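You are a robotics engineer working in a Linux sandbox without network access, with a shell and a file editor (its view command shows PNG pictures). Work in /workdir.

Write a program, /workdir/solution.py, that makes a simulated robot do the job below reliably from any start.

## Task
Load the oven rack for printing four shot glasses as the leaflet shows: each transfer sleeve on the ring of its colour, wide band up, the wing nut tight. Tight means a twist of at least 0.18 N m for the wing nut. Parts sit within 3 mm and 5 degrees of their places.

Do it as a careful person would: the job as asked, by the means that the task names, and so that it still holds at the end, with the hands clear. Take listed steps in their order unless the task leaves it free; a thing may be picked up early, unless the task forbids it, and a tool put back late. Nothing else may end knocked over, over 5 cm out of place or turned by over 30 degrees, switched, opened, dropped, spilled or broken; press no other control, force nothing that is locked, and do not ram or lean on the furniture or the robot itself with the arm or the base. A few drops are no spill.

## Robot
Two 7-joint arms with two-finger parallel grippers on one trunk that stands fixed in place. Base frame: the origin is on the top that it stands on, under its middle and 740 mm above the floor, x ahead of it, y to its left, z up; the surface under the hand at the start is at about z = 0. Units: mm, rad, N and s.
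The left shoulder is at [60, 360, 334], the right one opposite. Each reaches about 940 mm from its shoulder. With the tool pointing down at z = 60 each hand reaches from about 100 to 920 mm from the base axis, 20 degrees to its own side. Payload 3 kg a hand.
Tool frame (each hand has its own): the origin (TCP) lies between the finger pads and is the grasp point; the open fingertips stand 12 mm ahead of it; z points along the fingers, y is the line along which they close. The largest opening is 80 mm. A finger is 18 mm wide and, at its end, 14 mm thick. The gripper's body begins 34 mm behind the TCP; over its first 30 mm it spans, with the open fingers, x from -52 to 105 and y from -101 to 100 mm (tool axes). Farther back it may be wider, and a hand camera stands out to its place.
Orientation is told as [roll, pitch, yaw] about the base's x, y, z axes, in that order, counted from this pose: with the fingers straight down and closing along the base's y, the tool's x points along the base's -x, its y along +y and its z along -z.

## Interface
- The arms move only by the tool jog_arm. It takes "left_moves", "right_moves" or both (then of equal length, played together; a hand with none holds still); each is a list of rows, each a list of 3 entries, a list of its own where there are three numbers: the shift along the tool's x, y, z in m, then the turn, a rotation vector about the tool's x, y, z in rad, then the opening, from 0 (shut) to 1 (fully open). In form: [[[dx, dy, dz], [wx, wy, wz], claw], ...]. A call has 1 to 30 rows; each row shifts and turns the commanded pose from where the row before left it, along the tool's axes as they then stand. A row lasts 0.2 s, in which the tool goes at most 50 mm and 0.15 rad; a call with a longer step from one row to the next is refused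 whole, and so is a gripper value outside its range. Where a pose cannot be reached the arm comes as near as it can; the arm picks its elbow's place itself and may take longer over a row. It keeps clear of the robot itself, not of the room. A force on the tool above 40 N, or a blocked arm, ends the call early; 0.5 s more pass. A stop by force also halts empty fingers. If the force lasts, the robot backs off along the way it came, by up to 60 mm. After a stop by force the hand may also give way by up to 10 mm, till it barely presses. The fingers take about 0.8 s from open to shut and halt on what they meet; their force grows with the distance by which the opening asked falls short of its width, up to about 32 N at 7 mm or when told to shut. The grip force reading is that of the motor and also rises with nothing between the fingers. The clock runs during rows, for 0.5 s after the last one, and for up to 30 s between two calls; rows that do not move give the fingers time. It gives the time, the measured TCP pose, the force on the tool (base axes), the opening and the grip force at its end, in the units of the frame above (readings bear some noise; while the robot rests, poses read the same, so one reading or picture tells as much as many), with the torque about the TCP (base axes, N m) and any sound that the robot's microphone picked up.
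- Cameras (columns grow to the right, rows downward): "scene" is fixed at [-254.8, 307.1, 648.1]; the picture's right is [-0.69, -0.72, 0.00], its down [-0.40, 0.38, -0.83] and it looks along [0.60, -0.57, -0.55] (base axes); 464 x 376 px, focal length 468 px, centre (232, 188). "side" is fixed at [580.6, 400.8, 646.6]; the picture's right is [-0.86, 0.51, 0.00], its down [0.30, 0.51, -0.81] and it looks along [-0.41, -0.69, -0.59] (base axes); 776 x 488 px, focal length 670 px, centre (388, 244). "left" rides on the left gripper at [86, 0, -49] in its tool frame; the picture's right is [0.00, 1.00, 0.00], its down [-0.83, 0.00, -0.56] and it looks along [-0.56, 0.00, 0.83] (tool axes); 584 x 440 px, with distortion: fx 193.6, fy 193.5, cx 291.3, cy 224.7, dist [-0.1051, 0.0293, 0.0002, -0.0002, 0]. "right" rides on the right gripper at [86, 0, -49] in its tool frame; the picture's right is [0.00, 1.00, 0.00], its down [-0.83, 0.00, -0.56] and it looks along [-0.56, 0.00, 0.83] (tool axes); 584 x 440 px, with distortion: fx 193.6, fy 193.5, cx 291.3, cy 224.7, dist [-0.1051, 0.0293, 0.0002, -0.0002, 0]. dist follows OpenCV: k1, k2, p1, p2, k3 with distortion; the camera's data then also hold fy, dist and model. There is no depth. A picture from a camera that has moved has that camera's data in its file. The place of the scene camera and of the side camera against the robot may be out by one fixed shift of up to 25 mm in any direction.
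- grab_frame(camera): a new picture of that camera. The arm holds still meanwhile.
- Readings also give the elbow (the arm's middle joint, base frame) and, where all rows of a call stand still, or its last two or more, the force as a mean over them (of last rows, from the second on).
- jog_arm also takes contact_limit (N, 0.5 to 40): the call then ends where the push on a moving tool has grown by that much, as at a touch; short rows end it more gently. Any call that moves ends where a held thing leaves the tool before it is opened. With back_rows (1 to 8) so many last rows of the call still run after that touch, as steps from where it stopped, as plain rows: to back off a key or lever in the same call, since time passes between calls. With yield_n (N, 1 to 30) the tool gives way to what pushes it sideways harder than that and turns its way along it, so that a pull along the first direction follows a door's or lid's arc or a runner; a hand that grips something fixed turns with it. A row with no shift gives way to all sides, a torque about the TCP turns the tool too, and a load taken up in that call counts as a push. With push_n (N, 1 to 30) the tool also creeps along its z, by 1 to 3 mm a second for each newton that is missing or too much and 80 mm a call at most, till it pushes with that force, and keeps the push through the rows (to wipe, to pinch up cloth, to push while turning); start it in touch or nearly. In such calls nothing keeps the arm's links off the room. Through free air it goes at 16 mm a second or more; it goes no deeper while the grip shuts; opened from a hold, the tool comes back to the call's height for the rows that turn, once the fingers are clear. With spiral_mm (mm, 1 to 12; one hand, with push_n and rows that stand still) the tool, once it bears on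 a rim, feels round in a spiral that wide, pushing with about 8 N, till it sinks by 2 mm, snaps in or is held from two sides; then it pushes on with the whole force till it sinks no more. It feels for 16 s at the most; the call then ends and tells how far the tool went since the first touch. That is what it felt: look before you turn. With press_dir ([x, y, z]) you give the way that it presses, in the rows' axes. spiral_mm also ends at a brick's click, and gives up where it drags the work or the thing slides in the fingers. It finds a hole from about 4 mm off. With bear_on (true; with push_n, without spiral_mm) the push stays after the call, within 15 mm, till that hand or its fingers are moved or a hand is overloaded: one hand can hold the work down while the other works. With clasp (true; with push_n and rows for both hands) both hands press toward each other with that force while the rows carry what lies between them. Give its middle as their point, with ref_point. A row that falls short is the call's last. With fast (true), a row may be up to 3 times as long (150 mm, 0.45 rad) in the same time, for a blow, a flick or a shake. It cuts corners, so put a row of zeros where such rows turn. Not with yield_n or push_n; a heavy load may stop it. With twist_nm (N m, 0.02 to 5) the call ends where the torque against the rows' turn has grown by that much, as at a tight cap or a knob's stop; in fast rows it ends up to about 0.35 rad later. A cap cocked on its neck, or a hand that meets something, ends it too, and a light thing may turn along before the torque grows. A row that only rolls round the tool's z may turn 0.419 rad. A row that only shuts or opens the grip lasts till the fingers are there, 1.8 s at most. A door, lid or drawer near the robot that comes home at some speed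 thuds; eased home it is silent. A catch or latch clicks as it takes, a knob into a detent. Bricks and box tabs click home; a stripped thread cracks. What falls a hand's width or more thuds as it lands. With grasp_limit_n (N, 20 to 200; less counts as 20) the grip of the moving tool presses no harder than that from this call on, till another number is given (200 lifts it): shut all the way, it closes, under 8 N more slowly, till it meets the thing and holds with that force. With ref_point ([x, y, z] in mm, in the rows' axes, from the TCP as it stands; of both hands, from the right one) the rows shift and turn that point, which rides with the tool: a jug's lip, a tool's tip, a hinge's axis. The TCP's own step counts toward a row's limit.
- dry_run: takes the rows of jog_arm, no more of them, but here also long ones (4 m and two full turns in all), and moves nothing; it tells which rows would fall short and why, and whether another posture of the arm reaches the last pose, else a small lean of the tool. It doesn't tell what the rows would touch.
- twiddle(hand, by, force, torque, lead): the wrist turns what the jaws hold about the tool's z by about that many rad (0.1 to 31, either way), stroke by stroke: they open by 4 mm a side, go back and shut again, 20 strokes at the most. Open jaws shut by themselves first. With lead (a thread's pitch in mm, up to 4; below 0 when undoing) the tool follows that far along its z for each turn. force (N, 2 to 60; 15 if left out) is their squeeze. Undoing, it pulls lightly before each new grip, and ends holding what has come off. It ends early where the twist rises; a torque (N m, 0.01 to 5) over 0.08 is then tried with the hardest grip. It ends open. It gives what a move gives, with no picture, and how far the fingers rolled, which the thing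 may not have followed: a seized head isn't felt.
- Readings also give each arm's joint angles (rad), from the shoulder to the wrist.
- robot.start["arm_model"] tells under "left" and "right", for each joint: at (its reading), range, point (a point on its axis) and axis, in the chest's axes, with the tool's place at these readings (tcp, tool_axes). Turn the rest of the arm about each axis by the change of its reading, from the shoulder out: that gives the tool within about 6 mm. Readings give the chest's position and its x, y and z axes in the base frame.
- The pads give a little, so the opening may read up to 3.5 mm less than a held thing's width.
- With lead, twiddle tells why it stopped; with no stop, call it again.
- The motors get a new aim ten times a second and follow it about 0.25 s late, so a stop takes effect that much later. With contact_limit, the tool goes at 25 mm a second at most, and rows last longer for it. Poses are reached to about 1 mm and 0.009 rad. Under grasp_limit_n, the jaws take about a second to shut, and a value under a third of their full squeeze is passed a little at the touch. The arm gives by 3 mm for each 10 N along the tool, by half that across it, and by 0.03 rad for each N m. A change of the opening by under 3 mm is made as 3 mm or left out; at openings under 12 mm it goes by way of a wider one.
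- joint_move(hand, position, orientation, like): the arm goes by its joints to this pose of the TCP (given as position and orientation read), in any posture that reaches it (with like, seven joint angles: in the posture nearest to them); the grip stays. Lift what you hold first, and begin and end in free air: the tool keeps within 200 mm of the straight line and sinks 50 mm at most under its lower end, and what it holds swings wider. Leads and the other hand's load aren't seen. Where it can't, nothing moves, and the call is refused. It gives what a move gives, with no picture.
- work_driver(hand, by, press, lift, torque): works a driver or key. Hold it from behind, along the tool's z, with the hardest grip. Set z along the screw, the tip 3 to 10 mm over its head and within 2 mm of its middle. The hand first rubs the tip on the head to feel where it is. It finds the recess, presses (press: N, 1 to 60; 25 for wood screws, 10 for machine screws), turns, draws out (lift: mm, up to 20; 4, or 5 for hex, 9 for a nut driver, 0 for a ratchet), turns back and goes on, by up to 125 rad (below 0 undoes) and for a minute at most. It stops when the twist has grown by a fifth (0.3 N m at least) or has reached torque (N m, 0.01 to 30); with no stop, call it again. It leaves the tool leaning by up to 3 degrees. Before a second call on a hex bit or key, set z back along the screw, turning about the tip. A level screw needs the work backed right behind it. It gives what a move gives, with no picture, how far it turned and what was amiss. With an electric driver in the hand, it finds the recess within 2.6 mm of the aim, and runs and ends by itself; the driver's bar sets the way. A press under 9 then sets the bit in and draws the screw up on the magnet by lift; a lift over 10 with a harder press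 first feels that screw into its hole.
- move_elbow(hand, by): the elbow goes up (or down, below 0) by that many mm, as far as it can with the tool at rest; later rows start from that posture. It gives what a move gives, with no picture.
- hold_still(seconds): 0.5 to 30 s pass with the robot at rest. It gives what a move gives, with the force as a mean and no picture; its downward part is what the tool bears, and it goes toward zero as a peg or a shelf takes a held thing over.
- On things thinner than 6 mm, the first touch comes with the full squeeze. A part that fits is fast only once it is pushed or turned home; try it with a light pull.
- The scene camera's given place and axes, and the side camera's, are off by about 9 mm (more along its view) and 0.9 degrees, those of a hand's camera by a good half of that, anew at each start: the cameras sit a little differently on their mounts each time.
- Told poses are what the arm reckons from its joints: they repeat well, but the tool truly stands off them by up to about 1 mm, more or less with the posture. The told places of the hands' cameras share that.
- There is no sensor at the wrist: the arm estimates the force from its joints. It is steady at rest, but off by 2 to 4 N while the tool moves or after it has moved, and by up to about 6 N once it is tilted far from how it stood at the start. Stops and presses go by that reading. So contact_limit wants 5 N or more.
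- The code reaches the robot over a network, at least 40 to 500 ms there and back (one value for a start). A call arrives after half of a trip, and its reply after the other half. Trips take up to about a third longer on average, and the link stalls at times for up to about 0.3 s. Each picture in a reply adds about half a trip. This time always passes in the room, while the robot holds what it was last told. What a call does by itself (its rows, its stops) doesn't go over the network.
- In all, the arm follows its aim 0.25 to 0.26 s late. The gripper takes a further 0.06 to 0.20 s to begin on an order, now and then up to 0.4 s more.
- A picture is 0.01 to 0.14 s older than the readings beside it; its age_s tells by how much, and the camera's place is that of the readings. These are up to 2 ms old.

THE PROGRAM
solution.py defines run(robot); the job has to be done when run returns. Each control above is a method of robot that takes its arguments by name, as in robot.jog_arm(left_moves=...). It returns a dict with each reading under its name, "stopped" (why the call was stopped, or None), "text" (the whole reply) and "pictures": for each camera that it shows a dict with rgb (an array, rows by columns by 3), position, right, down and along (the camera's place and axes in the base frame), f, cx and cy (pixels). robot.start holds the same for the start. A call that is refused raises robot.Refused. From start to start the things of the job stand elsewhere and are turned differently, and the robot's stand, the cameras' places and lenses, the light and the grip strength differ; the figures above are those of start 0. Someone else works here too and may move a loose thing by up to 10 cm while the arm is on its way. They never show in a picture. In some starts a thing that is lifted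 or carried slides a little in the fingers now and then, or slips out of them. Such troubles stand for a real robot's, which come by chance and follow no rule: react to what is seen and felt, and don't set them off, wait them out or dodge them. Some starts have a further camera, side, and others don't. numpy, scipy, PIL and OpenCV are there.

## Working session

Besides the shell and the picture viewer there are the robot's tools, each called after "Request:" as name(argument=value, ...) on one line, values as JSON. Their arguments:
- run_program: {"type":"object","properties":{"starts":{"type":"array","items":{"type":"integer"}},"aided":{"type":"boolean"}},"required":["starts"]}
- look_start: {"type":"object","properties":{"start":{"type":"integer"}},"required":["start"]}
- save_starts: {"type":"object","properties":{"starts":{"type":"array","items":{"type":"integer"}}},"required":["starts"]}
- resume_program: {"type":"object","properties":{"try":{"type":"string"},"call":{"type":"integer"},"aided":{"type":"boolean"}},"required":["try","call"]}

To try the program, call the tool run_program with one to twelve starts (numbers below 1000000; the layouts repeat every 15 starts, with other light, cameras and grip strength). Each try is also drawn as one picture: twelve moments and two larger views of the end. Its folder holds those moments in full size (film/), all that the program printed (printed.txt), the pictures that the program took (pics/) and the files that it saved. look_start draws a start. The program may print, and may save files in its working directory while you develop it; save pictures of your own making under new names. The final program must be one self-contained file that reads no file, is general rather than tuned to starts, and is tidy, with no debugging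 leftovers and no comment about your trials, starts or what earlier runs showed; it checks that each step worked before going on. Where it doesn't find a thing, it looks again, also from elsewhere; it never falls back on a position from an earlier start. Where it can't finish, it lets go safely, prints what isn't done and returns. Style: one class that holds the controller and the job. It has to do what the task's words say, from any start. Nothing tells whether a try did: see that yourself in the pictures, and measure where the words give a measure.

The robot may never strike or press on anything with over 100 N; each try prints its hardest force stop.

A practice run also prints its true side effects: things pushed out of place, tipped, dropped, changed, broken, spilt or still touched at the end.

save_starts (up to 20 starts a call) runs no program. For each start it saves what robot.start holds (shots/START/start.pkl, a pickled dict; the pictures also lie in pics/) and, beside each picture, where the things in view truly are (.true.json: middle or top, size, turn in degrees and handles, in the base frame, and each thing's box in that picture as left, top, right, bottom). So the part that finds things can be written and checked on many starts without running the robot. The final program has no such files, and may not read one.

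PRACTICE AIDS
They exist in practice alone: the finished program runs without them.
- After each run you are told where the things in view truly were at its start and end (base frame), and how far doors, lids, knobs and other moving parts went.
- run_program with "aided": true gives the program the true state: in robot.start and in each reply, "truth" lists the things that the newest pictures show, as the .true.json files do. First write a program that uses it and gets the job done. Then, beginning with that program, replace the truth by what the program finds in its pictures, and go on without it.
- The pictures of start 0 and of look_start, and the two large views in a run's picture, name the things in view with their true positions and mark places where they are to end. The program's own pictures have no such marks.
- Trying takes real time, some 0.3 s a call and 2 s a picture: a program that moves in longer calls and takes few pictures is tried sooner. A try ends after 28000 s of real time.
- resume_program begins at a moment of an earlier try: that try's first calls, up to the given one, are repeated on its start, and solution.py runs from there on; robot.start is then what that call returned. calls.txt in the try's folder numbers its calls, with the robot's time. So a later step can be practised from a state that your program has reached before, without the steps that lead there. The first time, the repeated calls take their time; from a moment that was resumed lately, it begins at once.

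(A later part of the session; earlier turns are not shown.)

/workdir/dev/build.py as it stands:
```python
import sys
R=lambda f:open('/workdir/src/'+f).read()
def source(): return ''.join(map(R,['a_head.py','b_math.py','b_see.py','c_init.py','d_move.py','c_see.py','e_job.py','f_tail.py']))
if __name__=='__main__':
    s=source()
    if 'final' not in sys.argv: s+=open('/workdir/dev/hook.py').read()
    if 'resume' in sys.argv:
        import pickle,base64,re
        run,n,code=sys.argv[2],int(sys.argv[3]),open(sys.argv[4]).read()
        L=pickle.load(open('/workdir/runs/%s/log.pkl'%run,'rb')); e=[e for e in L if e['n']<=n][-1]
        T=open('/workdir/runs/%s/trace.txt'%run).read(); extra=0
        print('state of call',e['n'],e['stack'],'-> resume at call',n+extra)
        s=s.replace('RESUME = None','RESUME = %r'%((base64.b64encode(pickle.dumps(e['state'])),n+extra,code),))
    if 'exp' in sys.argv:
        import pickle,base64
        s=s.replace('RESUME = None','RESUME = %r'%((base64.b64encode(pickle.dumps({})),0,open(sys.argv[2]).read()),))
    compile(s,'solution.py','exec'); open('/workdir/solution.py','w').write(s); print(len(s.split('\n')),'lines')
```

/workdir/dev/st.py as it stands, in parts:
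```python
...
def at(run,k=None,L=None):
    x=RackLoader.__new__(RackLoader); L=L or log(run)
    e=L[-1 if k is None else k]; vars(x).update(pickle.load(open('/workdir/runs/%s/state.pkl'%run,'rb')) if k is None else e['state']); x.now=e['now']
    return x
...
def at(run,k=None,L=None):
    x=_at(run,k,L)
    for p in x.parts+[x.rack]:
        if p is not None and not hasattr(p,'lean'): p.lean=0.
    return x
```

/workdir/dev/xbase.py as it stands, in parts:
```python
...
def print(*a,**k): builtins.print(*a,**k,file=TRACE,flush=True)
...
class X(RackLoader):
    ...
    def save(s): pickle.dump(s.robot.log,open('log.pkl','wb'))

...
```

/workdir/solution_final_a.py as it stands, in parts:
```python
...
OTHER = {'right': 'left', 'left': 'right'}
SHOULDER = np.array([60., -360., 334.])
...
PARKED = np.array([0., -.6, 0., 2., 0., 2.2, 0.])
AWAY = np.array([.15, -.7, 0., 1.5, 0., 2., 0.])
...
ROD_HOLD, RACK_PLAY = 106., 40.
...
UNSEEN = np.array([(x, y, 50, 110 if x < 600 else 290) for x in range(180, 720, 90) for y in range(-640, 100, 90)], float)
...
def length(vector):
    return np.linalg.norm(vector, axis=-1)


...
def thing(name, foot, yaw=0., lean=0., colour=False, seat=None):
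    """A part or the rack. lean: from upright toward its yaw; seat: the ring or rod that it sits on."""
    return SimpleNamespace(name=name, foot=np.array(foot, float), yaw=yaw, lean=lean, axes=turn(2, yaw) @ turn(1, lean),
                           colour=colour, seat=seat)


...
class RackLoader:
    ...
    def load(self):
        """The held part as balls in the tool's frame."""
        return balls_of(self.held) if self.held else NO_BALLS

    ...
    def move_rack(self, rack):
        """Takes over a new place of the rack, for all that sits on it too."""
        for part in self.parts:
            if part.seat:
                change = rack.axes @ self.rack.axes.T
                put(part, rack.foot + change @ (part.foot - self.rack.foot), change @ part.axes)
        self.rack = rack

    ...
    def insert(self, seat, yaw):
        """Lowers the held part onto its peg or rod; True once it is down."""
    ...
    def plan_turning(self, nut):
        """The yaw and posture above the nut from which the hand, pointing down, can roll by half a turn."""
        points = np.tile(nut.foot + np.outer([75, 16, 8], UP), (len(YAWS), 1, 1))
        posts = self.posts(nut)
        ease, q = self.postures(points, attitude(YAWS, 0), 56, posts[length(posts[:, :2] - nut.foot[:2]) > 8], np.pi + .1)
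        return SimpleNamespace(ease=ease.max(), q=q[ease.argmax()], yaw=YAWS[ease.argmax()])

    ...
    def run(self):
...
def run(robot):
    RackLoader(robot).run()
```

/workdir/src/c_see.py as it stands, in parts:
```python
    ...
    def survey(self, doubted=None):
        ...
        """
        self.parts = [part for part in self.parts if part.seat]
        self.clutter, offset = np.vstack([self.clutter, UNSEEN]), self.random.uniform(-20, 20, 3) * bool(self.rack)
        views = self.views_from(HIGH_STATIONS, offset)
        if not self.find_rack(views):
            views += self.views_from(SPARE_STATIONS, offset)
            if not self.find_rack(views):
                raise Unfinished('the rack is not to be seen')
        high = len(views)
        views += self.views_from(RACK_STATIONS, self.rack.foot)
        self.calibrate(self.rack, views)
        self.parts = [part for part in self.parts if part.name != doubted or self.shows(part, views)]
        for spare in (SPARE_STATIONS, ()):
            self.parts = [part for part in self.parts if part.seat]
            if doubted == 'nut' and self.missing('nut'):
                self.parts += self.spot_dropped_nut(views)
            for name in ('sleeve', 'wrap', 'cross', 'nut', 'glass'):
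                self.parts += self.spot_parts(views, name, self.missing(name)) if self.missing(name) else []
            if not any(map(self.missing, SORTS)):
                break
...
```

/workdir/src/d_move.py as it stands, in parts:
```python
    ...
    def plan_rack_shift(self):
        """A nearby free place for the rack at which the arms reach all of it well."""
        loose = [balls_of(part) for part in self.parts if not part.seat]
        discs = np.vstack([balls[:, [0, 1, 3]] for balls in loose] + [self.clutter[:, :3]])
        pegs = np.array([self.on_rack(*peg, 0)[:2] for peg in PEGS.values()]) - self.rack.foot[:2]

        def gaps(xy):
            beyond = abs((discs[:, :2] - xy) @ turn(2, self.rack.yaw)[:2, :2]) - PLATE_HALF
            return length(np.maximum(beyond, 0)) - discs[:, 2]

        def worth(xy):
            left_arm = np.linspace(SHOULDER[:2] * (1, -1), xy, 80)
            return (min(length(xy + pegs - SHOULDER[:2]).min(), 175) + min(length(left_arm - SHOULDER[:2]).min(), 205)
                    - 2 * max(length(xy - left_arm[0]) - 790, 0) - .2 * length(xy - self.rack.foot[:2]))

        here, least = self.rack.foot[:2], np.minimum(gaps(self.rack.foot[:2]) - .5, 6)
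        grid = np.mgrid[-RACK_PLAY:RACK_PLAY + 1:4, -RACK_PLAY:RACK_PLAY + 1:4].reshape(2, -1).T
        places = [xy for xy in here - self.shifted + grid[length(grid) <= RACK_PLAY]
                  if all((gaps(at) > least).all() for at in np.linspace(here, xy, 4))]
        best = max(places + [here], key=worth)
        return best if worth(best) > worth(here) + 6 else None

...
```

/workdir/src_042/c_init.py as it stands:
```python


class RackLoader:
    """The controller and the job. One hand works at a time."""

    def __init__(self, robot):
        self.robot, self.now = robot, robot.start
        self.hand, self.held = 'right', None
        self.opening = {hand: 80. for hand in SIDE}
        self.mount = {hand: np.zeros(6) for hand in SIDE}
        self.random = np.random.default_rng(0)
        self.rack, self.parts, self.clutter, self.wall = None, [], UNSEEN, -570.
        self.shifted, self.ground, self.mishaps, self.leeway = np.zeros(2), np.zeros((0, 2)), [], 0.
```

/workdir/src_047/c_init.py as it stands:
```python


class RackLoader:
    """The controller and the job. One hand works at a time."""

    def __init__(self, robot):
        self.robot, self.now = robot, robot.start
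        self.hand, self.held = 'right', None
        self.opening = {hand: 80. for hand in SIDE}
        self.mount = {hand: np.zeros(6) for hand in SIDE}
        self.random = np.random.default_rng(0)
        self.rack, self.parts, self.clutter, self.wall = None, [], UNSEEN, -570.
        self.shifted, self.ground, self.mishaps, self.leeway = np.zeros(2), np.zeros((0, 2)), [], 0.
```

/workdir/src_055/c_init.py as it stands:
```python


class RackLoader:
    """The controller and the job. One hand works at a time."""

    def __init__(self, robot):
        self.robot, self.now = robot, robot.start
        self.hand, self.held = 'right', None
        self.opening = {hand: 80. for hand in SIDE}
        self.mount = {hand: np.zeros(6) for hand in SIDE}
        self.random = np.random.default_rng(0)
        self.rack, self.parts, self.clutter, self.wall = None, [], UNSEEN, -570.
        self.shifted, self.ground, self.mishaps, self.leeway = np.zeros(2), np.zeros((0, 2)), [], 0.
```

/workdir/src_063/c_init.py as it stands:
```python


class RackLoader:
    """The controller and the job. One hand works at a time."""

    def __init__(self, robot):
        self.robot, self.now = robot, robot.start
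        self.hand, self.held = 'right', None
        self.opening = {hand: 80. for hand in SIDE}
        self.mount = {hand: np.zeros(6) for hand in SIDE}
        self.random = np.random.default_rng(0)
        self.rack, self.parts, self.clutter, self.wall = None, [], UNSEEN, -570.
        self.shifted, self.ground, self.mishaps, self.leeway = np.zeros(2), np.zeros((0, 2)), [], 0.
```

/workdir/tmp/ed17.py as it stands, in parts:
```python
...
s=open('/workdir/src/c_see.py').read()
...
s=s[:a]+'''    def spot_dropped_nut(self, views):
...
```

```bash
cd /workdir; cat > /tmp/t2.py <<'E'
exec(open('/workdir/dev/st.py').read())
import multiprocessing as mp
x=at('057_start198'); x.leeway=0.; x.held=None; x.mishaps=[]; print(x.rack.foot,x.wall)
x.now=dict(x.now); R=x.rack; x.clutter=x.clutter[:0]
def f(a):
    hand,X,y=a
    x.hand=hand; x.now[OTHER[hand]+'_joint angles']=AWAY if hand=='left' else PARKED; x.now[hand+'_joint angles']=PARKED
    x.move_rack(thing('rack',(X,y,0),R.yaw)); return x.plan_turning(next(p for p in x.parts if p.name=='nut')).ease
xs=list(range(180,381,10)); ys=list(range(-490,-249,10))
with mp.Pool(8) as P:
  for hand in ('left','right'):
    r=np.array(P.map(f,[(hand,X,y) for y in ys for X in xs])).reshape(len(ys),-1)
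    np.save('/tmp/map_%s.npy'%hand,r)
    print(hand,' '.join('%4d'%v for v in xs))
    for y,row in zip(ys,r): print(y,' '.join('%4.1f'%v if v>0 else '   .' for v in row),flush=True)
E
nproc; time OMP_NUM_THREADS=1 python /tmp/t2.py
```

```text
2
[ 280.37 -380.93    0.43] -691.0
left  180  190  200  210  220  230  240  250  260  270  280  290  300  310  320  330  340  350  360  370  380
-490    .    .    .    .    .    .    .    .    .    .    .    .    .    .    .    .    .    .    .    .    .
-480    .    .    .    .    .    .    .    .    .    .    .    .    .    .    .    .    .    .    .    .    .
-470    .    .    .    .    .    .    .    .    .    .    .    .    .    .    .    .    .    .    .    .    .
-460    .    .    .    .    .    .    .    .    .    .    .    .    .    .    .    .    .    .    .    .    .
-450    .    .    .    .    .    .    .    .    .    .    .    .    .    .    .    .    .    .    .    .    .
-440    .    .    .    .    .    .    .    .    .    .    .    .    .    .    .    .    .    .    .    .    .
-430    .    .    .    .    .    .    .    .    .    .    .    .    .    .    .    .    .    .    .    .    .
-420    .    .    .    .    .    .    .    .    .    .    .    .    .    .    .    .    .    .    .    .    .
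-410    .    .    .    .    .    .    .  0.2  0.5  0.4  0.1  0.1    .    .    .    .    .    .    .    .    .
-400    .    .    .    .    .    .  0.1  0.6  0.8  1.0  1.3  1.0  0.7  0.2  0.1    .    .    .    .    .    .
-390    .    .    .    .    .    .  0.3  0.7  1.0  1.2  1.3  1.3  1.3  1.3  1.1  0.7  0.1  0.1    .    .    .
-380    .    .    .    .    .    .  0.4  0.8  1.0  1.3  1.3  1.3  1.3  1.3  1.3  1.3  1.3  0.9  0.5  0.1    .
-370    .    .    .    .    .    .  0.4  0.8  1.0  1.3  1.3  1.3  1.3  1.3  1.3  1.3  1.3  1.3  1.3  1.1  0.7
-360    .    .    .    .    .    .  0.4  0.8  1.1  1.3  1.3  1.3  1.3  1.3  1.3  1.3  1.3  1.3  1.3  1.3  1.3
-350    .    .    .    .    .    .  0.4  0.8  1.1  1.3  1.3  1.3  1.3  1.3  1.3  1.3  1.3  1.3  1.3  1.3  1.3
-340    .    .    .    .    .    .  0.5  0.9  1.2  1.3  1.3  1.3  1.3  1.3  1.3  1.3  1.3  1.3  1.3  1.3  1.3
-330    .    .    .    .    .  0.1  0.5  0.9  1.3  1.3  1.3  1.3  1.3  1.3  1.3  1.3  1.3  1.3  1.3  1.3  1.3
-320    .    .    .    .    .  0.2  0.7  1.0  1.3  1.3  1.3  1.3  1.3  1.3  1.3  1.3  1.3  1.3  1.3  1.3  1.3
-310    .    .    .    .    .  0.3  0.8  1.1  1.3  1.3  1.3  1.3  1.3  1.3  1.3  1.3  1.3  1.3  1.3  1.3  1.3
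-300    .    .    .    .  0.1  0.5  0.9  1.2  1.3  1.3  1.3  1.3  1.3  1.3  1.3  1.3  1.3  1.3  1.3  1.3  1.3
-290    .    .    .    .  0.3  0.7  1.1  1.3  1.3  1.3  1.3  1.3  1.3  1.3  1.3  1.3  1.3  1.3  1.3  1.3  1.3
-280    .    .    .  0.0  0.5  0.9  1.2  1.3  1.3  1.3  1.3  1.3  1.3  1.3  1.3  1.3  1.3  1.3  1.3  1.3  1.3
-270    .    .    .  0.3  0.7  1.1  1.3  1.3  1.3  1.3  1.3  1.3  1.3  1.3  1.3  1.3  1.3  1.3  1.3  1.3  1.3
-260    .    .  0.1  0.5  0.9  1.3  1.3  1.3  1.3  1.3  1.3  1.3  1.3  1.3  1.3  1.3  1.3  1.3  1.3  1.3  1.3
-250    .  0.0  0.5  0.8  1.1  1.3  1.3  1.3  1.3  1.3  1.3  1.3  1.3  1.3  1.3  1.3  1.3  1.3  1.3  1.3  1.3
right  180  190  200  210  220  230  240  250  260  270  280  290  300  310  320  330  340  350  360  370  380
-490    .    .    .    .    .    .    .    .    .    .    .    .  0.2  0.4  0.5  0.7  0.9  1.1  1.3  1.3  1.3
-480    .    .    .    .    .    .    .    .    .    .    .    .  0.1  0.3  0.5  0.7  0.9  1.0  1.1  1.3  1.3
-470    .    .    .    .    .    .    .    .    .    .    .    .    .  0.2  0.4  0.6  0.8  0.9  1.1  1.3  1.3
-460    .    .    .    .    .    .    .    .    .    .    .    .    .  0.1  0.3  0.5  0.7  0.9  1.1  1.2  1.3
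-450    .    .    .    .    .    .    .    .    .    .    .    .    .  0.0  0.2  0.4  0.6  0.8  1.0  1.2  1.3
-440    .    .    .    .    .    .    .    .    .    .    .    .    .    .  0.2  0.4  0.6  0.8  0.9  1.1  1.3
-430    .    .    .    .    .    .    .    .    .    .    .    .    .    .  0.0  0.3  0.5  0.7  0.9  1.1  1.2
-420    .    .    .    .    .    .    .    .    .    .    .    .    .    .    .  0.1  0.3  0.6  0.8  1.0  1.2
-410    .    .    .    .    .    .    .    .    .    .    .    .    .    .    .    .  0.2  0.5  0.7  0.9  1.1
-400    .    .    .    .    .    .    .    .    .    .    .    .    .    .    .    .  0.1  0.4  0.6  0.8  1.1
-390    .    .    .    .    .    .    .    .    .    .    .    .    .    .    .    .  0.1  0.3  0.6  0.8  1.0
-380    .    .    .    .    .    .    .    .    .    .    .    .    .    .    .    .  0.1  0.3  0.5  0.7  0.8
-370    .    .    .    .    .    .    .    .    .    .    .    .    .    .    .    .  0.0  0.2  0.5  0.7  0.9
-360    .    .    .    .    .    .    .    .    .    .    .    .    .    .    .    .  0.1  0.3  0.5  0.7  0.9
-350    .    .    .    .    .    .    .    .    .    .    .    .    .    .    .    .  0.1  0.3  0.5  0.7  0.8
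-340    .    .    .    .    .    .    .    .    .    .    .    .    .    .    .    .  0.1  0.3  0.4  0.7  0.8
-330    .    .    .    .    .    .    .    .    .    .    .    .    .    .    .    .  0.1  0.3  0.5  0.7  0.9
-320    .    .    .    .    .    .    .    .    .    .    .    .    .    .    .    .  0.2  0.3  0.5  0.7  0.8
-310    .    .    .    .    .    .    .    .    .    .    .    .    .    .    .  0.0  0.2  0.4  0.5  0.7  0.9
-300    .    .    .    .    .    .    .    .    .    .    .    .    .    .    .  0.1  0.2  0.4  0.6  0.8  1.0
-290    .    .    .    .    .    .    .    .    .    .    .    .    .    .    .  0.1  0.3  0.4  0.6  0.8  1.0
-280    .    .    .    .    .    .    .    .    .    .    .    .    .    .  0.0  0.2  0.3  0.5  0.7  0.8  0.9
-270    .    .    .    .    .    .    .    .    .    .    .    .    .    .  0.1  0.3  0.4  0.6  0.8  0.9  1.0
-260    .    .    .    .    .    .    .    .    .    .    .    .    .  0.1  0.2  0.3  0.5  0.7  0.8  1.0  1.1
-250    .    .    .    .    .    .    .    .    .    .    .    .    .  0.1  0.3  0.4  0.6  0.7  0.9  1.0  1.2
real	0m49.696s
user	1m24.320s
sys	0m12.847s
```

```bash
cd /workdir; ls shots | head -40; python - <<'E'
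import json,glob
for s in range(15):
    for f in sorted(glob.glob('/workdir/shots/%d/pics/*scene.true.json'%s)):
        t=json.load(open(f))
        t=t if isinstance(t,list) else t.get('things',t)
        print(s,[(e['name'],e.get('centre'),e.get('yaw')) for e in t if 'rack' in e['name']])
E
```

```text
0
1
10
11
12
13
14
2
3
4
5
6
7
8
9
0 [('oven rack', [234.0, -286.0, 59.0], -90.0)]
1 [('oven rack', [291.0, -398.0, 59.0], -94.0)]
2 [('oven rack', [239.0, -287.0, 59.0], -90.0)]
3 [('oven rack', [261.0, -397.0, 59.0], -90.0)]
4 [('oven rack', [269.0, -400.0, 59.0], -92.0)]
5 [('oven rack', [245.0, -390.0, 59.0], -93.0)]
6 [('oven rack', [237.0, -397.0, 59.0], -85.0)]
7 [('oven rack', [255.0, -291.0, 59.0], -81.0)]
8 [('oven rack', [238.0, -386.0, 59.0], -93.0)]
9 [('oven rack', [247.0, -384.0, 59.0], -92.0)]
10 [('oven rack', [257.0, -394.0, 59.0], -92.0)]
11 [('oven rack', [293.0, -384.0, 59.0], -89.0)]
12 [('oven rack', [259.0, -403.0, 59.0], -93.0)]
13 [('oven rack', [269.0, -391.0, 59.0], -89.0)]
14 [('oven rack', [255.0, -380.0, 59.0], -87.0)]
```

```bash
cd /workdir; cp -r src src_final_a; python - <<'E'
import sys; sys.path.insert(0,'/workdir/dev'); from sub import sub
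sub('d_move.py','''        """A nearby free place for the rack at which the arms reach all of it well."""
''','''        """A nearby free place for the rack at which the arms reach all of it well.

        A rack that has been pushed too far out of the left hand's reach goes back to about where it first stood.
        """
''','''        def worth(xy):
            left_arm = np.linspace(SHOULDER[:2] * (1, -1), xy, 80)
            return (min(length(xy + pegs - SHOULDER[:2]).min(), 175) + min(length(left_arm - SHOULDER[:2]).min(), 205)
                    - 2 * max(length(xy - left_arm[0]) - 790, 0) - .2 * length(xy - self.rack.foot[:2]))

        here, least = self.rack.foot[:2], np.minimum(gaps(self.rack.foot[:2]) - .5, 6)
        grid = np.mgrid[-RACK_PLAY:RACK_PLAY + 1:4, -RACK_PLAY:RACK_PLAY + 1:4].reshape(2, -1).T
        places = [xy for xy in here - self.shifted + grid[length(grid) <= RACK_PLAY]
                  if all((gaps(at) > least).all() for at in np.linspace(here, xy, 4))]
        best = max(places + [here], key=worth)
''','''        def strain(xy):
            left_arm = np.linspace(SHOULDER[:2] * (1, -1), xy, 80)
            return max(205 - length(left_arm - SHOULDER[:2]).min(), 0) + 4 * max(length(xy - left_arm[0]) - 790, 0)

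        def worth(xy):
            return min(length(xy + pegs - SHOULDER[:2]).min(), 175) - strain(xy) - .2 * length(xy - here)

        here = best = self.rack.foot[:2]
        least = np.minimum(gaps(here) - .5, 6)
        grid = np.mgrid[-RACK_PLAY:RACK_PLAY + 1:4, -RACK_PLAY:RACK_PLAY + 1:4].reshape(2, -1).T
        for middle in (here - self.shifted, self.home):
            places = [xy for xy in middle + grid[length(grid) <= RACK_PLAY]
                      if all((gaps(at) > least).all() for at in np.linspace(here, xy, 8))]
            best = max(places + [best], key=worth)
            if strain(best) < 30:
                break
''')
sub('c_init.py','self.rack, self.parts, self.clutter, self.wall = None, [], UNSEEN, -570.','self.rack, self.home, self.parts, self.clutter, self.wall = None, None, [], UNSEEN, -570.')
sub('c_see.py','''        high = len(views)
''','''        high = len(views)
        if self.home is None:
            self.home = self.rack.foot[:2]
''')
E
python dev/build.py
```

```text
1766 lines
```

Request:
run_program(starts=[228], aided=true)

```text
start 228: the program ran to its end; ended at 1029 s after 693 calls; force stops 0; side effects: none; picture: runs/069_start228/film.png
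truly, at the start (base frame, mm): oven rack middle [261.0, -397.0, 59.0], turned -90.0 degrees; sunrise transfer sleeve middle [359.0, -591.0, 37.0], turned -79.0 degrees; silicone wrap middle [229.0, -237.0, 32.0], turned -90.0 degrees; white shot glass middle [383.0, -430.0, 40.0], turned -91.0 degrees; flower transfer sleeve middle [209.0, -601.0, 37.0], turned -93.0 degrees; silicone wrap middle [117.0, -171.0, 32.0], turned -60.0 degrees; white shot glass middle [466.0, -409.0, 40.0], turned -71.0 degrees; mountain transfer sleeve middle [452.0, -551.0, 37.0], turned -60.0 degrees; silicone wrap middle [317.0, -263.0, 32.0], turned -82.0 degrees; white shot glass middle [450.0, -477.0, 40.0], turned -73.0 degrees; wave transfer sleeve middle [277.0, -615.0, 37.0], turned -49.0 degrees; silicone wrap middle [287.0, -151.0, 32.0], turned -73.0 degrees; hold-down cross middle [435.0, -229.0, 8.0], turned -83.0 degrees; wing nut middle [451.0, -331.0, 11.0], turned -10.0 degrees; leaflet middle [658.0, 175.0, 139.0], turned -90.0 degrees; leaflet middle [604.0, -344.0, 139.0], turned -88.0 degrees
truly, at the end (base frame, mm): oven rack middle [281.0, -380.0, 59.0], turned -90.0 degrees; white shot glass middle [323.0, -423.0, 48.0], turned -60.0 degrees; sunrise transfer sleeve middle [238.0, -337.0, 45.0], turned -86.0 degrees; silicone wrap middle [323.0, -338.0, 40.0], turned -144.0 degrees; white shot glass middle [323.0, -337.0, 48.0], turned -112.0 degrees; flower transfer sleeve middle [237.0, -424.0, 45.0], turned -176.0 degrees; silicone wrap middle [323.0, -424.0, 40.0], turned -132.0 degrees; white shot glass middle [237.0, -338.0, 48.0], turned -176.0 degrees; mountain transfer sleeve middle [323.0, -424.0, 45.0], turned 55.0 degrees; silicone wrap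 middle [236.0, -424.0, 40.0], turned -126.0 degrees; white shot glass middle [237.0, -423.0, 48.0], turned 17.0 degrees; wave transfer sleeve middle [323.0, -337.0, 45.0], turned -125.0 degrees; silicone wrap middle [238.0, -337.0, 40.0], turned -139.0 degrees; hold-down cross middle [280.0, -380.0, 96.0], turned 0.0 degrees; wing nut middle [281.0, -380.0, 115.0], turned 135.0 degrees
The rack is loaded and the wing nut is tight.
```

```bash
cd /workdir; ls runs | tail -3; grep -v "JM extra\|< refit\|joint r\|pic \[" runs/069_start228/trace.txt | grep -n "TRUTH oven\|shift\|survey\|make_room\|END" | head -40
```

```text
068_start228
068_start229
069_start228
5:> survey 
45:< survey  = None (34s)
46:  < plan_rack_shift  = [ 272.72 -380.77]
47:  > shift_rack [ 272.72 -380.77]
59:        TRUTH oven rack [273.0, -380.0, 59.0] yaw -90.0 tilt 0 [0.0, 118.0]
61:  < shift_rack  = True (11s)
62: < make_room  = None (11s)
163: > survey glass
203: < survey  = None (39s)
270: > survey glass
310: < survey  = None (37s)
329: > survey glass
369: < survey  = None (37s)
416:  < plan_rack_shift  = [ 279.91 -380.28]
417:  > shift_rack [ 279.91 -380.28]
429:        TRUTH oven rack [280.0, -380.0, 59.0] yaw -90.0 tilt 0 [0.0, 118.0]
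435:  < shift_rack  = True (14s)
436: < make_room  = None (14s)
620:  < plan_rack_shift  = None
621: < make_room  = None
796:  < plan_rack_shift  = None
797: < make_room  = None
1002:END real 726 s, robot 1029 s, 693 calls, 173 pics
```

View /workdir/runs/069_start228/film.png

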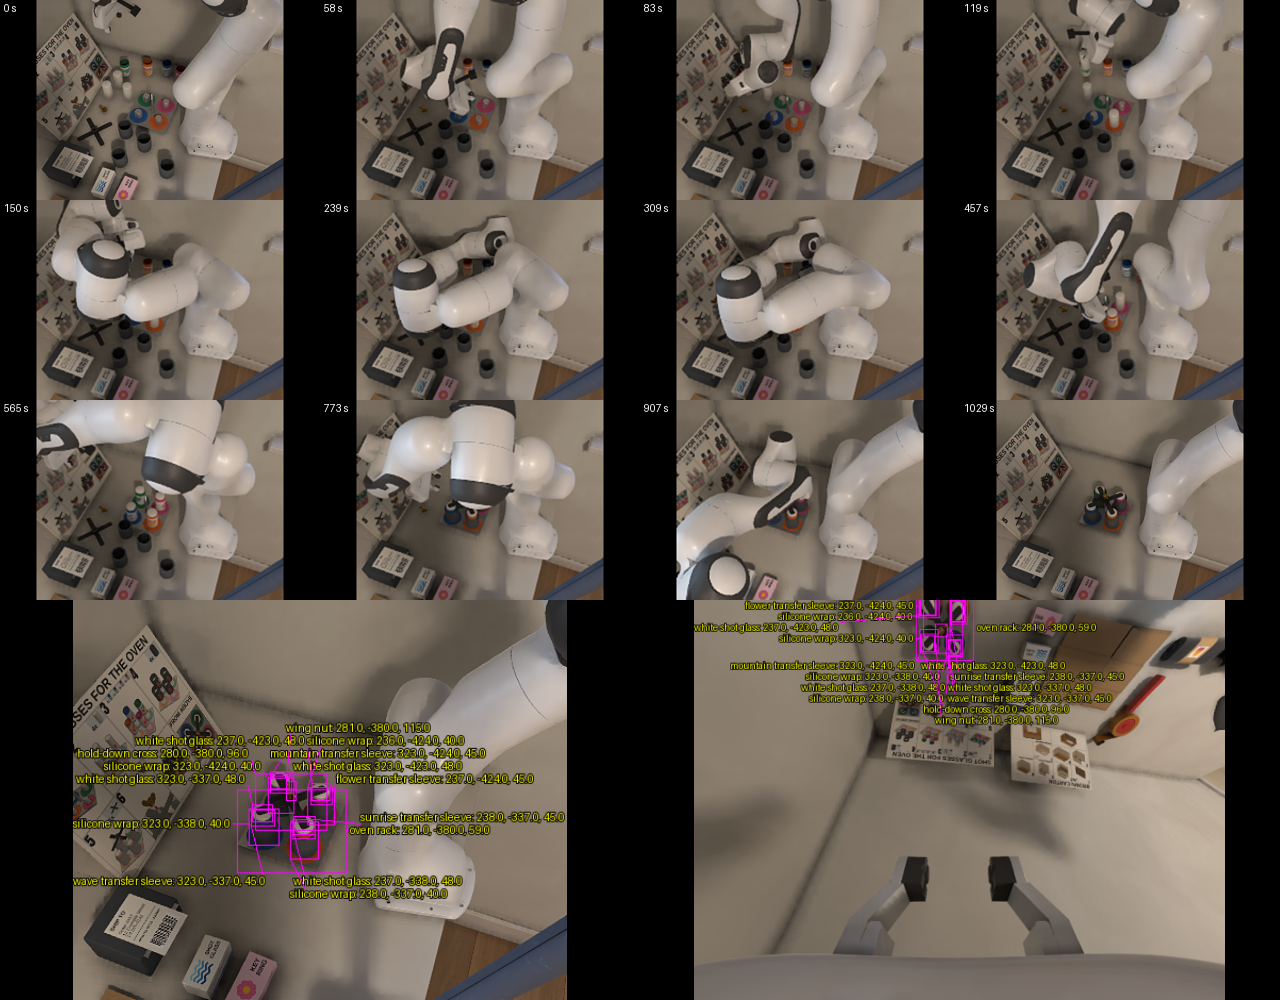

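```bash
cd /workdir; grep -v "JM extra\|< refit\|joint r\|pic \[" runs/069_start228/trace.txt | sed -n '128,165p;196,272p;305,331p' | cut -c1-230
```

```text
      < measure_held view = None
      < sight_rack view = True
     < aim pink = [ 228.53 -423.76    7.69]
      #83 jog_a r t128 [231.5, -427.1, 119.4] [0, 34, -53] F [1.2, -1.6, 1.4] Tz -0.02 w 37.1 38.8   
      < measure_held view = None
      < sight_rack view = True
     < aim pink = [ 228.46 -423.8     7.48]
      #85 jog_a r t130 [231.7, -426.7, 109.2] [-1, 34, -53] F [0.6, -1.5, 0.8] Tz 0.1 w 37.1 39.2 {'contact_limit': 6}  
      #86 jog_a r t132 [231.4, -426.9, 81.8] [-1, 34, -53] F [0.0, 0.2, 2.1] Tz 0.09 w 37.1 39.0 {'contact_limit': 6} STOP stopped in row 2 (right hand): the force on the tool changed by as much as was asked; the commanded pose no
    < insert  = True (6s)
      #87 jog_a r t133 [231.4, -427.0, 81.7] [0, 35, -53] F [-0.5, 0.0, 1.7] Tz 0.04 w 54.2 0.0   
      #88 jog_a r t134 [231.4, -427.0, 121.3] [-1, 34, -53] F [0.2, -0.6, 0.2] Tz -0.18 w 54.2 0.1   
      #89 jog_a r t136 [255.3, -458.3, 180.3] [0, 34, -53] F [-0.7, -0.4, 0.0] Tz -0.15 w 54.2 0.0   
        TRUTH white shot glass [230.0, -424.0, 48.0] yaw 17.0 tilt 0 [8.0, 88.0]
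   < deliver  = True (12s)
  < transfer  = True (19s)
 < load_next glass = True (19s)
  > plan_next glass
   < plan_transfer <glass [ 383.3  -430.08    0.  ] y0 q0.93> <glass [ 314.77 -338.11    7.48] y-0 @blue> = {sort={height=80.00 radius=19.00 hold=70.00 opening=54.00 width=37.30 entry=38.00 seat=8.00 aside=0.00 squeeze=0.00 releas
  < plan_next  = [<glass [ 383.3  -430.08    0.  ] y0 q0.93> <glass [ 314.77 -338.11    7.48] y-0 @blue> {sort={height=80.00 radius=19.00 hold=70.00 opening=54.00 width=37.30 entry=38.00 seat=8.00 aside=0.00 squeeze=0.00 release=8
  > transfer <glass [ 383.3  -430.08    0.  ] y0 q0.93> <glass [ 314.77 -338.11    7.48] y-0 @blue> {sort={height=80.00 radius=19.00 hold=70.00 opening=54.00 width=37.30 entry=38.00 seat=8.00 aside=0.00 squeeze=0.00 release=8.00 f
   > fetch <glass [ 383.3  -430.08    0.  ] y0 q0.93> {sort={height=80.00 radius=19.00 hold=70.00 opening=54.00 width=37.30 entry=38.00 seat=8.00 aside=0.00 squeeze=0.00 release=8.00 fold=48 soft=False} pitch=0.59 side=0 rank=0 pi
      #92 jog_a r t139 [409.1, -464.3, 178.6] [0, 34, -52] F [-2.5, -0.3, 0.9] Tz -0.22 w 54.2 0.0   
    < sight <glass [ 382.13 -430.6    -0.  ] y0 q0.93> = True
      #94 jog_a r t141 [383.2, -432.4, 99.4] [0, 34, -52] F [1.5, -1.0, 3.5] Tz 0.01 w 54.2 0.1   
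    < sight <glass [ 382.29 -430.48   -0.  ] y0 q0.93> = True
      #96 jog_a r t142 [384.7, -433.2, 95.8] [0, 34, -52] F [0.2, -0.3, 3.7] Tz -0.04 w 54.2 0.1   
      #97 jog_a r t143 [383.7, -433.1, 75.1] [0, 34, -53] F [0.5, -1.4, 3.2] Tz 0.03 w 54.2 0.0 {'contact_limit': 7}  
      #98 jog_a r t145 [384.1, -432.6, 75.1] [0, 34, -53] F [0.1, 0.1, 1.8] Tz 0.06 w 37.1 38.7   
      #99 jog_a r t147 [383.7, -432.5, 99.2] [0, 34, -52] F [1.1, -0.3, -0.4] Tz -0.07 w 0.0 30.0  STOP stopped in row 4 (right hand): the held thing left the tool; the commanded pose is now the measured one 
      #100 jog_a r t148 [408.6, -464.0, 179.9] [0, 34, -52] F [0.3, -0.5, 0.5] Tz -0.21 w 0.0 30.5   
   < fetch  = False (6s)
      #101 jog_a r t150 [409.3, -464.0, 179.0] [0, 34, -52] F [1.3, -2.6, 1.3] Tz -0.22 w 54.2 0.1   
  < transfer  = False (6s)
 < load_next glass = False (7s)
 > survey glass
        TRUTH white shot glass [388.0, -432.0, 40.0] yaw -88.0 tilt 0 [0.0, 80.0]
  < views_from [8] [-17.78   2.03 -18.89] = [8] (10s)
   < outlying [ 131.5 -511.     0. ] = False
   < outlying [373. -82.   0.] = False
   < outlying [380.5 -58.    0. ] = True
   < outlying [446.5 -91.    0. ] = True
  < spot_parts [11] glass 2 = [<glass [ 387.13 -432.28   -0.  ] y0 q0.97> <glass [ 130.79 -511.79   -0.  ] y-0 q0.78>]
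  < find_wall [11] = -691.00
  < map_clutter [8] = arr(424, 4) (15s)
 < survey  = None (39s)
  > plan_next glass
   < plan_transfer <glass [ 387.14 -432.28   -0.  ] y0 q0.97> <glass [ 315.71 -337.84    7.48] y-0 @blue> = {sort={height=80.00 radius=19.00 hold=70.00 opening=54.00 width=37.30 entry=38.00 seat=8.00 aside=0.00 squeeze=0.00 releas
  < plan_next  = [<glass [ 387.14 -432.28   -0.  ] y0 q0.97> <glass [ 315.71 -337.84    7.48] y-0 @blue> {sort={height=80.00 radius=19.00 hold=70.00 opening=54.00 width=37.30 entry=38.00 seat=8.00 aside=0.00 squeeze=0.00 release=8
  > transfer <glass [ 387.14 -432.28   -0.  ] y0 q0.97> <glass [ 315.71 -337.84    7.48] y-0 @blue> {sort={height=80.00 radius=19.00 hold=70.00 opening=54.00 width=37.30 entry=38.00 seat=8.00 aside=0.00 squeeze=0.00 release=8.00 f
   > fetch <glass [ 387.14 -432.28   -0.  ] y0 q0.97> {sort={height=80.00 radius=19.00 hold=70.00 opening=54.00 width=37.30 entry=38.00 seat=8.00 aside=0.00 squeeze=0.00 release=8.00 fold=48 soft=False} pitch=0.59 side=0 rank=0 pi
      #127 jog_a r t203 [407.8, -395.0, 179.2] [0, 34, 60] F [-2.3, 2.8, 1.4] Tz 0.26 w 54.2 0.1   
    < sight <glass [ 387.14 -431.88   -0.  ] y0 q0.97> = True
      #129 jog_a r t205 [388.7, -429.6, 99.1] [0, 34, 60] F [-2.0, 2.6, 1.9] Tz 0.27 w 54.2 0.1   
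    < sight <glass [ 387.11 -431.53   -0.  ] y0 q0.97> = True
      #131 jog_a r t206 [388.7, -429.8, 96.0] [0, 34, 60] F [-2.2, 1.1, 1.7] Tz 0.27 w 54.2 0.2   
      #132 jog_a r t207 [388.9, -428.6, 74.1] [0, 34, 60] F [-2.5, 2.2, 2.1] Tz 0.33 w 54.2 0.0 {'contact_limit': 7}  
      #133 jog_a r t209 [389.0, -428.6, 74.3] [0, 34, 60] F [-3.2, 2.2, 2.1] Tz 0.35 w 37.1 38.6   
      #134 jog_a r t211 [388.3, -428.5, 99.1] [0, 34, 60] F [-1.8, 0.0, -0.4] Tz 0.13 w 37.1 38.4   
      #135 jog_a r t212 [409.1, -395.3, 179.5] [0, 34, 60] F [-1.8, 1.6, -1.4] Tz 0.13 w 37.1 38.2   
        TRUTH white shot glass [407.0, -398.0, 146.0] yaw -89.0 tilt 0 [105.0, 186.0]
    < measure_held view = None
   < fetch  = True (13s)
   > deliver <glass [ 387.11 -431.53   -0.  ] y0 q0.97> <glass [ 315.71 -337.84    7.48] y-0 @blue> {yaw=0.65 pitch=0.59 ease=1.39 hover=[ 347.57 -313.65  105.  ]} -0.40
    > insert blue -0.40
        TRUTH white shot glass [346.0, -315.0, 145.0] yaw -112.0 tilt 0 [105.0, 185.0]
      < measure_held view = None
      < sight_rack view = True
     < aim blue = [ 315.63 -337.98    7.68]
      #140 jog_a r t218 [319.1, -334.9, 118.6] [0, 34, 37] F [-0.5, 1.4, 0.8] Tz 0.22 w 37.1 38.9   
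        TRUTH white shot glass [316.0, -337.0, 85.0] yaw -112.0 tilt 0 [45.0, 125.0]
      < measure_held view = None
      < sight_rack view = True
     < aim blue = [ 315.59 -337.67    7.94]
      #142 jog_a r t220 [319.5, -336.5, 119.3] [0, 34, 37] F [-1.6, 2.2, 0.6] Tz 0.27 w 37.1 38.5   
        TRUTH white shot glass [317.0, -339.0, 86.0] yaw -112.0 tilt 0 [46.0, 126.0]
      < measure_held view = None
      < sight_rack view = True
     < aim blue = [ 315.76 -337.65    7.97]
      #144 jog_a r t221 [319.1, -336.2, 120.8] [1, 34, 38] F [-1.5, 1.8, 0.5] Tz 0.21 w 37.1 39.0   
      < measure_held view = None
      < sight_rack view = True
     < aim blue = [ 315.92 -337.78    7.96]
      #146 jog_a r t222 [319.4, -336.0, 120.6] [0, 34, 37] F [-1.9, 1.8, -0.8] Tz 0.23 w 37.1 38.3   
      #147 jog_a r t224 [319.2, -335.4, 109.5] [0, 34, 37] F [-2.3, 1.0, 2.8] Tz 0.3 w 37.1 39.0 {'contact_limit': 6}  
      #148 jog_a r t226 [318.6, -335.6, 81.8] [1, 34, 37] F [-0.6, 0.9, 1.3] Tz 0.32 w 37.1 38.9 {'contact_limit': 6} STOP stopped in row 2 (right hand): the force on the tool changed by as much as was asked; the commanded pose no
    < insert  = True (9s)
      #149 jog_a r t227 [318.5, -335.7, 81.7] [1, 34, 37] F [-0.5, 1.0, 0.9] Tz 0.33 w 54.2 0.0   
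      #150 jog_a r t228 [319.0, -335.5, 121.6] [0, 34, 37] F [-0.7, 0.5, -0.8] Tz 0.05 w 54.2 0.0   
      #151 jog_a r t230 [350.3, -311.9, 180.8] [0, 35, 37] F [-1.8, 0.0, -1.0] Tz 0.05 w 54.2 0.1   
        TRUTH white shot glass [315.0, -338.0, 48.0] yaw -112.0 tilt 0 [8.0, 88.0]
   < deliver  = True (14s)
  < transfer  = True (27s)
 < load_next glass = True (28s)
  > plan_next glass
   < plan_transfer <glass [ 130.81 -511.77   -0.  ] y-0 q0.78> <glass [ 315.55 -423.78    7.96] y-0 @green> = {sort={height=80.00 radius=19.00 hold=70.00 opening=54.00 width=37.30 entry=38.00 seat=8.00 aside=0.00 squeeze=0.00 rele
  < plan_next  = [<glass [ 130.81 -511.77   -0.  ] y-0 q0.78> <glass [ 315.55 -423.78    7.96] y-0 @green> {sort={height=80.00 radius=19.00 hold=70.00 opening=54.00 width=37.30 entry=38.00 seat=8.00 aside=0.00 squeeze=0.00 release
  > transfer <glass [ 130.81 -511.77   -0.  ] y-0 q0.78> <glass [ 315.55 -423.78    7.96] y-0 @green> {sort={height=80.00 radius=19.00 hold=70.00 opening=54.00 width=37.30 entry=38.00 seat=8.00 aside=0.00 squeeze=0.00 release=8.00
   > fetch <glass [ 130.81 -511.77   -0.  ] y-0 q0.78> {sort={height=80.00 radius=19.00 hold=70.00 opening=54.00 width=37.30 entry=38.00 seat=8.00 aside=0.00 squeeze=0.00 release=8.00 fold=48 soft=False} pitch=0.59 side=0 rank=0 p
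      #155 jog_a r t235 [132.1, -513.6, 179.0] [0, 34, -45] F [0.1, 0.3, 1.8] Tz -0.01 w 54.2 0.0   
    < sight <glass [ 128.7  -512.67   -0.  ] y-0 q0.78> = True
      #157 jog_a r t236 [131.1, -514.3, 99.1] [0, 34, -45] F [0.4, -0.8, 2.3] Tz 0.08 w 54.2 0.0   
    < sight <glass [ 129.22 -512.7    -0.  ] y-0 q0.78> = True
      #159 jog_a r t238 [131.4, -515.3, 96.6] [0, 34, -45] F [-2.2, -1.9, 2.9] Tz -0.01 w 54.2 0.0   
      #160 jog_a r t239 [130.4, -514.3, 73.7] [0, 34, -45] F [-0.1, -1.2, 1.8] Tz 0.12 w 54.2 0.1 {'contact_limit': 7}  
      #161 jog_a r t240 [130.5, -514.3, 73.7] [0, 34, -45] F [-0.1, -1.2, 2.0] Tz 0.13 w 37.1 38.7   
      #162 jog_a r t242 [130.8, -515.1, 99.4] [0, 34, -45] F [0.9, 0.0, -3.0] Tz -0.06 w 37.1 39.3   
      #163 jog_a r t243 [133.2, -513.5, 167.1] [0, 34, -45] F [2.6, -0.6, -0.8] Tz -0.21 w 0.0 28.0  STOP stopped in row 4 (right hand): the held thing left the tool; the commanded pose is now the measured one 
   < fetch  = False (7s)
      #164 jog_a r t245 [133.0, -513.4, 166.9] [0, 34, -45] F [0.5, -0.2, 0.4] Tz -0.2 w 53.8 0.0   
  < transfer  = False (7s)
 < load_next glass = False (7s)
 > survey glass
        TRUTH white shot glass [144.0, -504.0, 40.0] yaw -127.0 tilt 0 [0.0, 80.0]
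  < views_from [8] [-14.13  14.81   0.21] = [8] (9s)
   < outlying [382.  -56.5   0. ] = True
   < outlying [455.5 -91.    0. ] = True
  < spot_parts [11] glass 1 = [<glass [ 144.11 -503.81   -0.  ] y-0 q0.80>]
  < find_wall [11] = -691.00
  < map_clutter [8] = arr(397, 4) (14s)
 < survey  = None (37s)
  > plan_next glass
   < plan_transfer <glass [ 144.1  -503.81   -0.  ] y-0 q0.80> <glass [ 315.24 -423.7     7.96] y-0 @green> = {sort={height=80.00 radius=19.00 hold=70.00 opening=54.00 width=37.30 entry=38.00 seat=8.00 aside=0.00 squeeze=0.00 rele
  < plan_next  = [<glass [ 144.1  -503.81   -0.  ] y-0 q0.80> <glass [ 315.24 -423.7     7.96] y-0 @green> {sort={height=80.00 radius=19.00 hold=70.00 opening=54.00 width=37.30 entry=38.00 seat=8.00 aside=0.00 squeeze=0.00 release
  > transfer <glass [ 144.1  -503.81   -0.  ] y-0 q0.80> <glass [ 315.24 -423.7     7.96] y-0 @green> {sort={height=80.00 radius=19.00 hold=70.00 opening=54.00 width=37.30 entry=38.00 seat=8.00 aside=0.00 squeeze=0.00 release=8.00
   > fetch <glass [ 144.1  -503.81   -0.  ] y-0 q0.80> {sort={height=80.00 radius=19.00 hold=70.00 opening=54.00 width=37.30 entry=38.00 seat=8.00 aside=0.00 squeeze=0.00 release=8.00 fold=48 soft=False} pitch=0.59 side=0 rank=0 p
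      #194 jog_a r t304 [178.3, -529.9, 179.0] [0, 34, -38] F [-0.2, 0.0, 2.1] Tz -0.08 w 53.8 0.1   
    < sight <glass [ 142.99 -504.25   -0.  ] y-0 q0.80> = True
      #196 jog_a r t306 [144.6, -505.3, 100.0] [0, 34, -37] F [-0.2, -0.2, 1.3] Tz -0.24 w 53.8 0.1   
    < sight <glass [ 143.09 -504.04   -0.  ] y-0 q0.80> = True
      #198 jog_a r t308 [146.1, -505.7, 95.9] [0, 34, -37] F [-0.8, -1.4, 2.7] Tz -0.25 w 53.8 0.1   
      #199 jog_a r t309 [145.0, -505.7, 73.7] [0, 34, -38] F [-0.5, -0.7, 3.3] Tz -0.12 w 53.8 0.1 {'contact_limit': 7}  
      #200 jog_a r t311 [145.0, -505.6, 73.8] [0, 34, -38] F [-0.5, -0.6, 3.4] Tz -0.11 w 37.4 38.9   
      #201 jog_a r t312 [144.3, -506.2, 99.5] [0, 34, -38] F [-0.3, 0.0, -1.2] Tz -0.27 w 37.4 38.9   
      #202 jog_a r t313 [165.1, -521.7, 149.8] [0, 34, -37] F [-0.1, 0.5, 1.2] Tz -0.25 w 0.0 30.0  STOP stopped in row 4 (right hand): the held thing left the tool; the commanded pose is now the measured one 
   < fetch  = False (11s)
      #203 jog_a r t315 [165.3, -521.5, 149.4] [0, 34, -37] F [0.3, 0.5, 1.2] Tz -0.22 w 54.6 0.1   
  < transfer  = False (12s)
 < load_next glass = False (12s)
 > survey glass
        TRUTH white shot glass [158.0, -502.0, 40.0] yaw -135.0 tilt 0 [0.0, 80.0]
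  < views_from [8] [-6.49 14.21  9.52] = [8] (8s)
```

```bash
cd /workdir; head -130 runs/068_start228/calls.txt | awk '{printf "%s:%s:%s ", $1,$2,substr($4,1,4)}'; echo; ls runs/068_start228/pics | head -90 | tr '\n' ' '
```

```text
1:1.4:jog_ 2:2.7:jog_ 3:5.2:join 4:7.8:join 5:9.0:join 6:9.2:grab 7:10.5:join 8:10.6:grab 9:11.9:join 10:12.1:grab 11:13.7:join 12:13.8:grab 13:15.7:join 14:15.8:grab 15:17.5:join 16:17.7:grab 17:19.3:join 18:19.5:grab 19:22.2:join 20:22.4:grab 21:23.9:join 22:24.1:grab 23:55.5:join 24:56.8:jog_ 25:57.0:grab 26:59.1:join 27:59.3:grab 28:60.6:join 29:60.8:grab 30:62.2:join 31:62.4:grab 32:64.4:join 33:64.6:grab 34:67.0:join 35:67.2:grab 36:68.8:join 37:69.0:grab 38:70.6:join 39:70.7:grab 40:72.1:join 41:72.3:grab 42:75.7:join 43:77.3:join 44:77.5:grab 45:78.8:join 46:78.9:grab 47:80.7:join 48:80.9:grab 49:112.1:join 50:113.0:jog_ 51:113.1:grab 52:114.1:jog_ 53:115.9:jog_ 54:118.5:jog_ 55:119.9:jog_ 56:121.2:jog_ 57:124.0:jog_ 58:125.9:jog_ 59:127.0:jog_ 60:128.2:jog_ 61:128.4:grab 62:131.9:join 63:133.9:join 64:135.9:join 65:137.1:jog_ 66:137.2:grab 67:139.0:jog_ 68:139.2:grab 69:140.2:jog_ 70:141.8:jog_ 71:143.6:jog_ 72:145.0:jog_ 73:146.7:jog_ 74:146.8:grab 75:148.9:join 76:150.8:join 77:152.2:join 78:152.4:grab 79:154.0:jog_ 80:154.1:grab 81:155.1:jog_ 82:155.2:grab 83:156.2:jog_ 84:156.4:grab 85:157.4:jog_ 86:159.1:jog_ 87:160.9:jog_ 88:161.9:jog_ 89:163.1:jog_ 90:164.6:jog_ 91:164.7:grab 92:166.8:join 93:168.3:join 94:169.2:jog_ 95:169.3:grab 96:171.1:jog_ 97:171.3:grab 98:172.3:jog_ 99:173.9:jog_ 100:175.1:jog_ 101:176.9:jog_ 102:178.6:jog_ 103:178.8:grab 104:180.4:join 105:181.9:join 106:183.4:join 107:185.2:join 108:186.9:join 109:187.1:grab 110:188.4:jog_ 111:188.6:grab 112:190.4:jog_ 113:192.5:jog_ 114:193.6:jog_ 115:194.6:jog_ 116:195.9:jog_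 117:196.0:grab 118:198.2:join 119:199.1:jog_ 120:199.3:grab 121:201.1:jog_ 122:201.2:grab 123:202.2:jog_ 124:203.7:jog_ 125:205.3:jog_ 126:206.8:jog_ 127:208.4:jog_ 128:208.6:grab 129:210.3:join 130:211.9:join 
000_left.json 000_left.png 000_right.json 000_right.png 000_scene.json 000_scene.png 000_side.json 000_side.png 007_right.json 007_right.png 010_right.json 010_right.png 012_right.json 012_right.png 014_right.json 014_right.png 017_right.json 017_right.png 019_right.json 019_right.png 021_right.json 021_right.png 024_right.json 024_right.png 026_right.json 026_right.png 030_right.json 030_right.png 032_right.json 032_right.png 035_right.json 035_right.png 037_right.json 037_right.png 039_right.json 039_right.png 042_right.json 042_right.png 044_right.json 044_right.png 046_right.json 046_right.png 049_right.json 049_right.png 053_right.json 053_right.png 055_right.json 055_right.png 057_right.json 057_right.png 061_right.json 061_right.png 073_right.json 073_right.png 079_right.json 079_right.png 081_right.json 081_right.png 088_right.json 088_right.png 093_right.json 093_right.png 095_right.json 095_right.png 097_right.json 097_right.png 099_right.json 099_right.png 107_right.json 107_right.png 112_right.json 112_right.png 114_right.json 114_right.png 121_right.json 121_right.png 127_right.json 127_right.png 130_right.json 130_right.png 136_right.json 136_right.png 140_right.json 140_right.png 142_right.json 142_right.png 148_right.json 148_right.png 152_right.json 152_right.png 
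```

```bash
cd /workdir; cat > /tmp/e228.py <<'E'
x.home = np.array([261., -397.]); x.opening['right'] = 30.
x.run()
E
python dev/build.py exp /tmp/e228.py
```

```text
1766 lines
```

Request:
resume_program(try="068_start228", call=25, aided=true)

```text
start 228: the program ran to its end; ended at 833 s after 548 calls; force stops 0; side effects: none; picture: runs/070_start228/film.png
truly, at the start (base frame, mm): oven rack middle [261.0, -397.0, 59.0], turned -90.0 degrees; sunrise transfer sleeve middle [359.0, -591.0, 37.0], turned -79.0 degrees; silicone wrap middle [229.0, -237.0, 32.0], turned -90.0 degrees; white shot glass middle [383.0, -430.0, 40.0], turned -91.0 degrees; flower transfer sleeve middle [209.0, -601.0, 37.0], turned -93.0 degrees; silicone wrap middle [117.0, -171.0, 32.0], turned -60.0 degrees; white shot glass middle [466.0, -409.0, 40.0], turned -71.0 degrees; mountain transfer sleeve middle [452.0, -551.0, 37.0], turned -60.0 degrees; silicone wrap middle [317.0, -263.0, 32.0], turned -82.0 degrees; white shot glass middle [450.0, -477.0, 40.0], turned -73.0 degrees; wave transfer sleeve middle [277.0, -615.0, 37.0], turned -49.0 degrees; silicone wrap middle [287.0, -151.0, 32.0], turned -73.0 degrees; hold-down cross middle [435.0, -229.0, 8.0], turned -83.0 degrees; wing nut middle [451.0, -331.0, 11.0], turned -10.0 degrees; leaflet middle [658.0, 175.0, 139.0], turned -90.0 degrees; leaflet middle [604.0, -344.0, 139.0], turned -88.0 degrees
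truly, at the end (base frame, mm): oven rack middle [274.0, -380.0, 59.0], turned -92.0 degrees; white shot glass middle [316.0, -423.0, 48.0], turned -136.0 degrees; sunrise transfer sleeve middle [232.0, -336.0, 45.0], turned -96.0 degrees; silicone wrap middle [318.0, -337.0, 40.0], turned -125.0 degrees; white shot glass middle [318.0, -338.0, 48.0], turned -78.0 degrees; flower transfer sleeve middle [228.0, -422.0, 45.0], turned -177.0 degrees; silicone wrap middle [315.0, -424.0, 40.0], turned -163.0 degrees; white shot glass middle [232.0, -336.0, 48.0], turned 174.0 degrees; mountain transfer sleeve middle [315.0, -424.0, 45.0], turned 59.0 degrees; silicone wrap middle [229.0, -422.0, 40.0], turned -121.0 degrees; white shot glass middle [229.0, -422.0, 48.0], turned 127.0 degrees; wave transfer sleeve middle [317.0, -337.0, 45.0], turned -125.0 degrees; silicone wrap middle [232.0, -336.0, 40.0], turned 142.0 degrees; hold-down cross middle [273.0, -380.0, 96.0], turned -2.0 degrees; wing nut middle [274.0, -380.0, 115.0], turned 138.0 degrees
The rack is loaded and the wing nut is tight.
```

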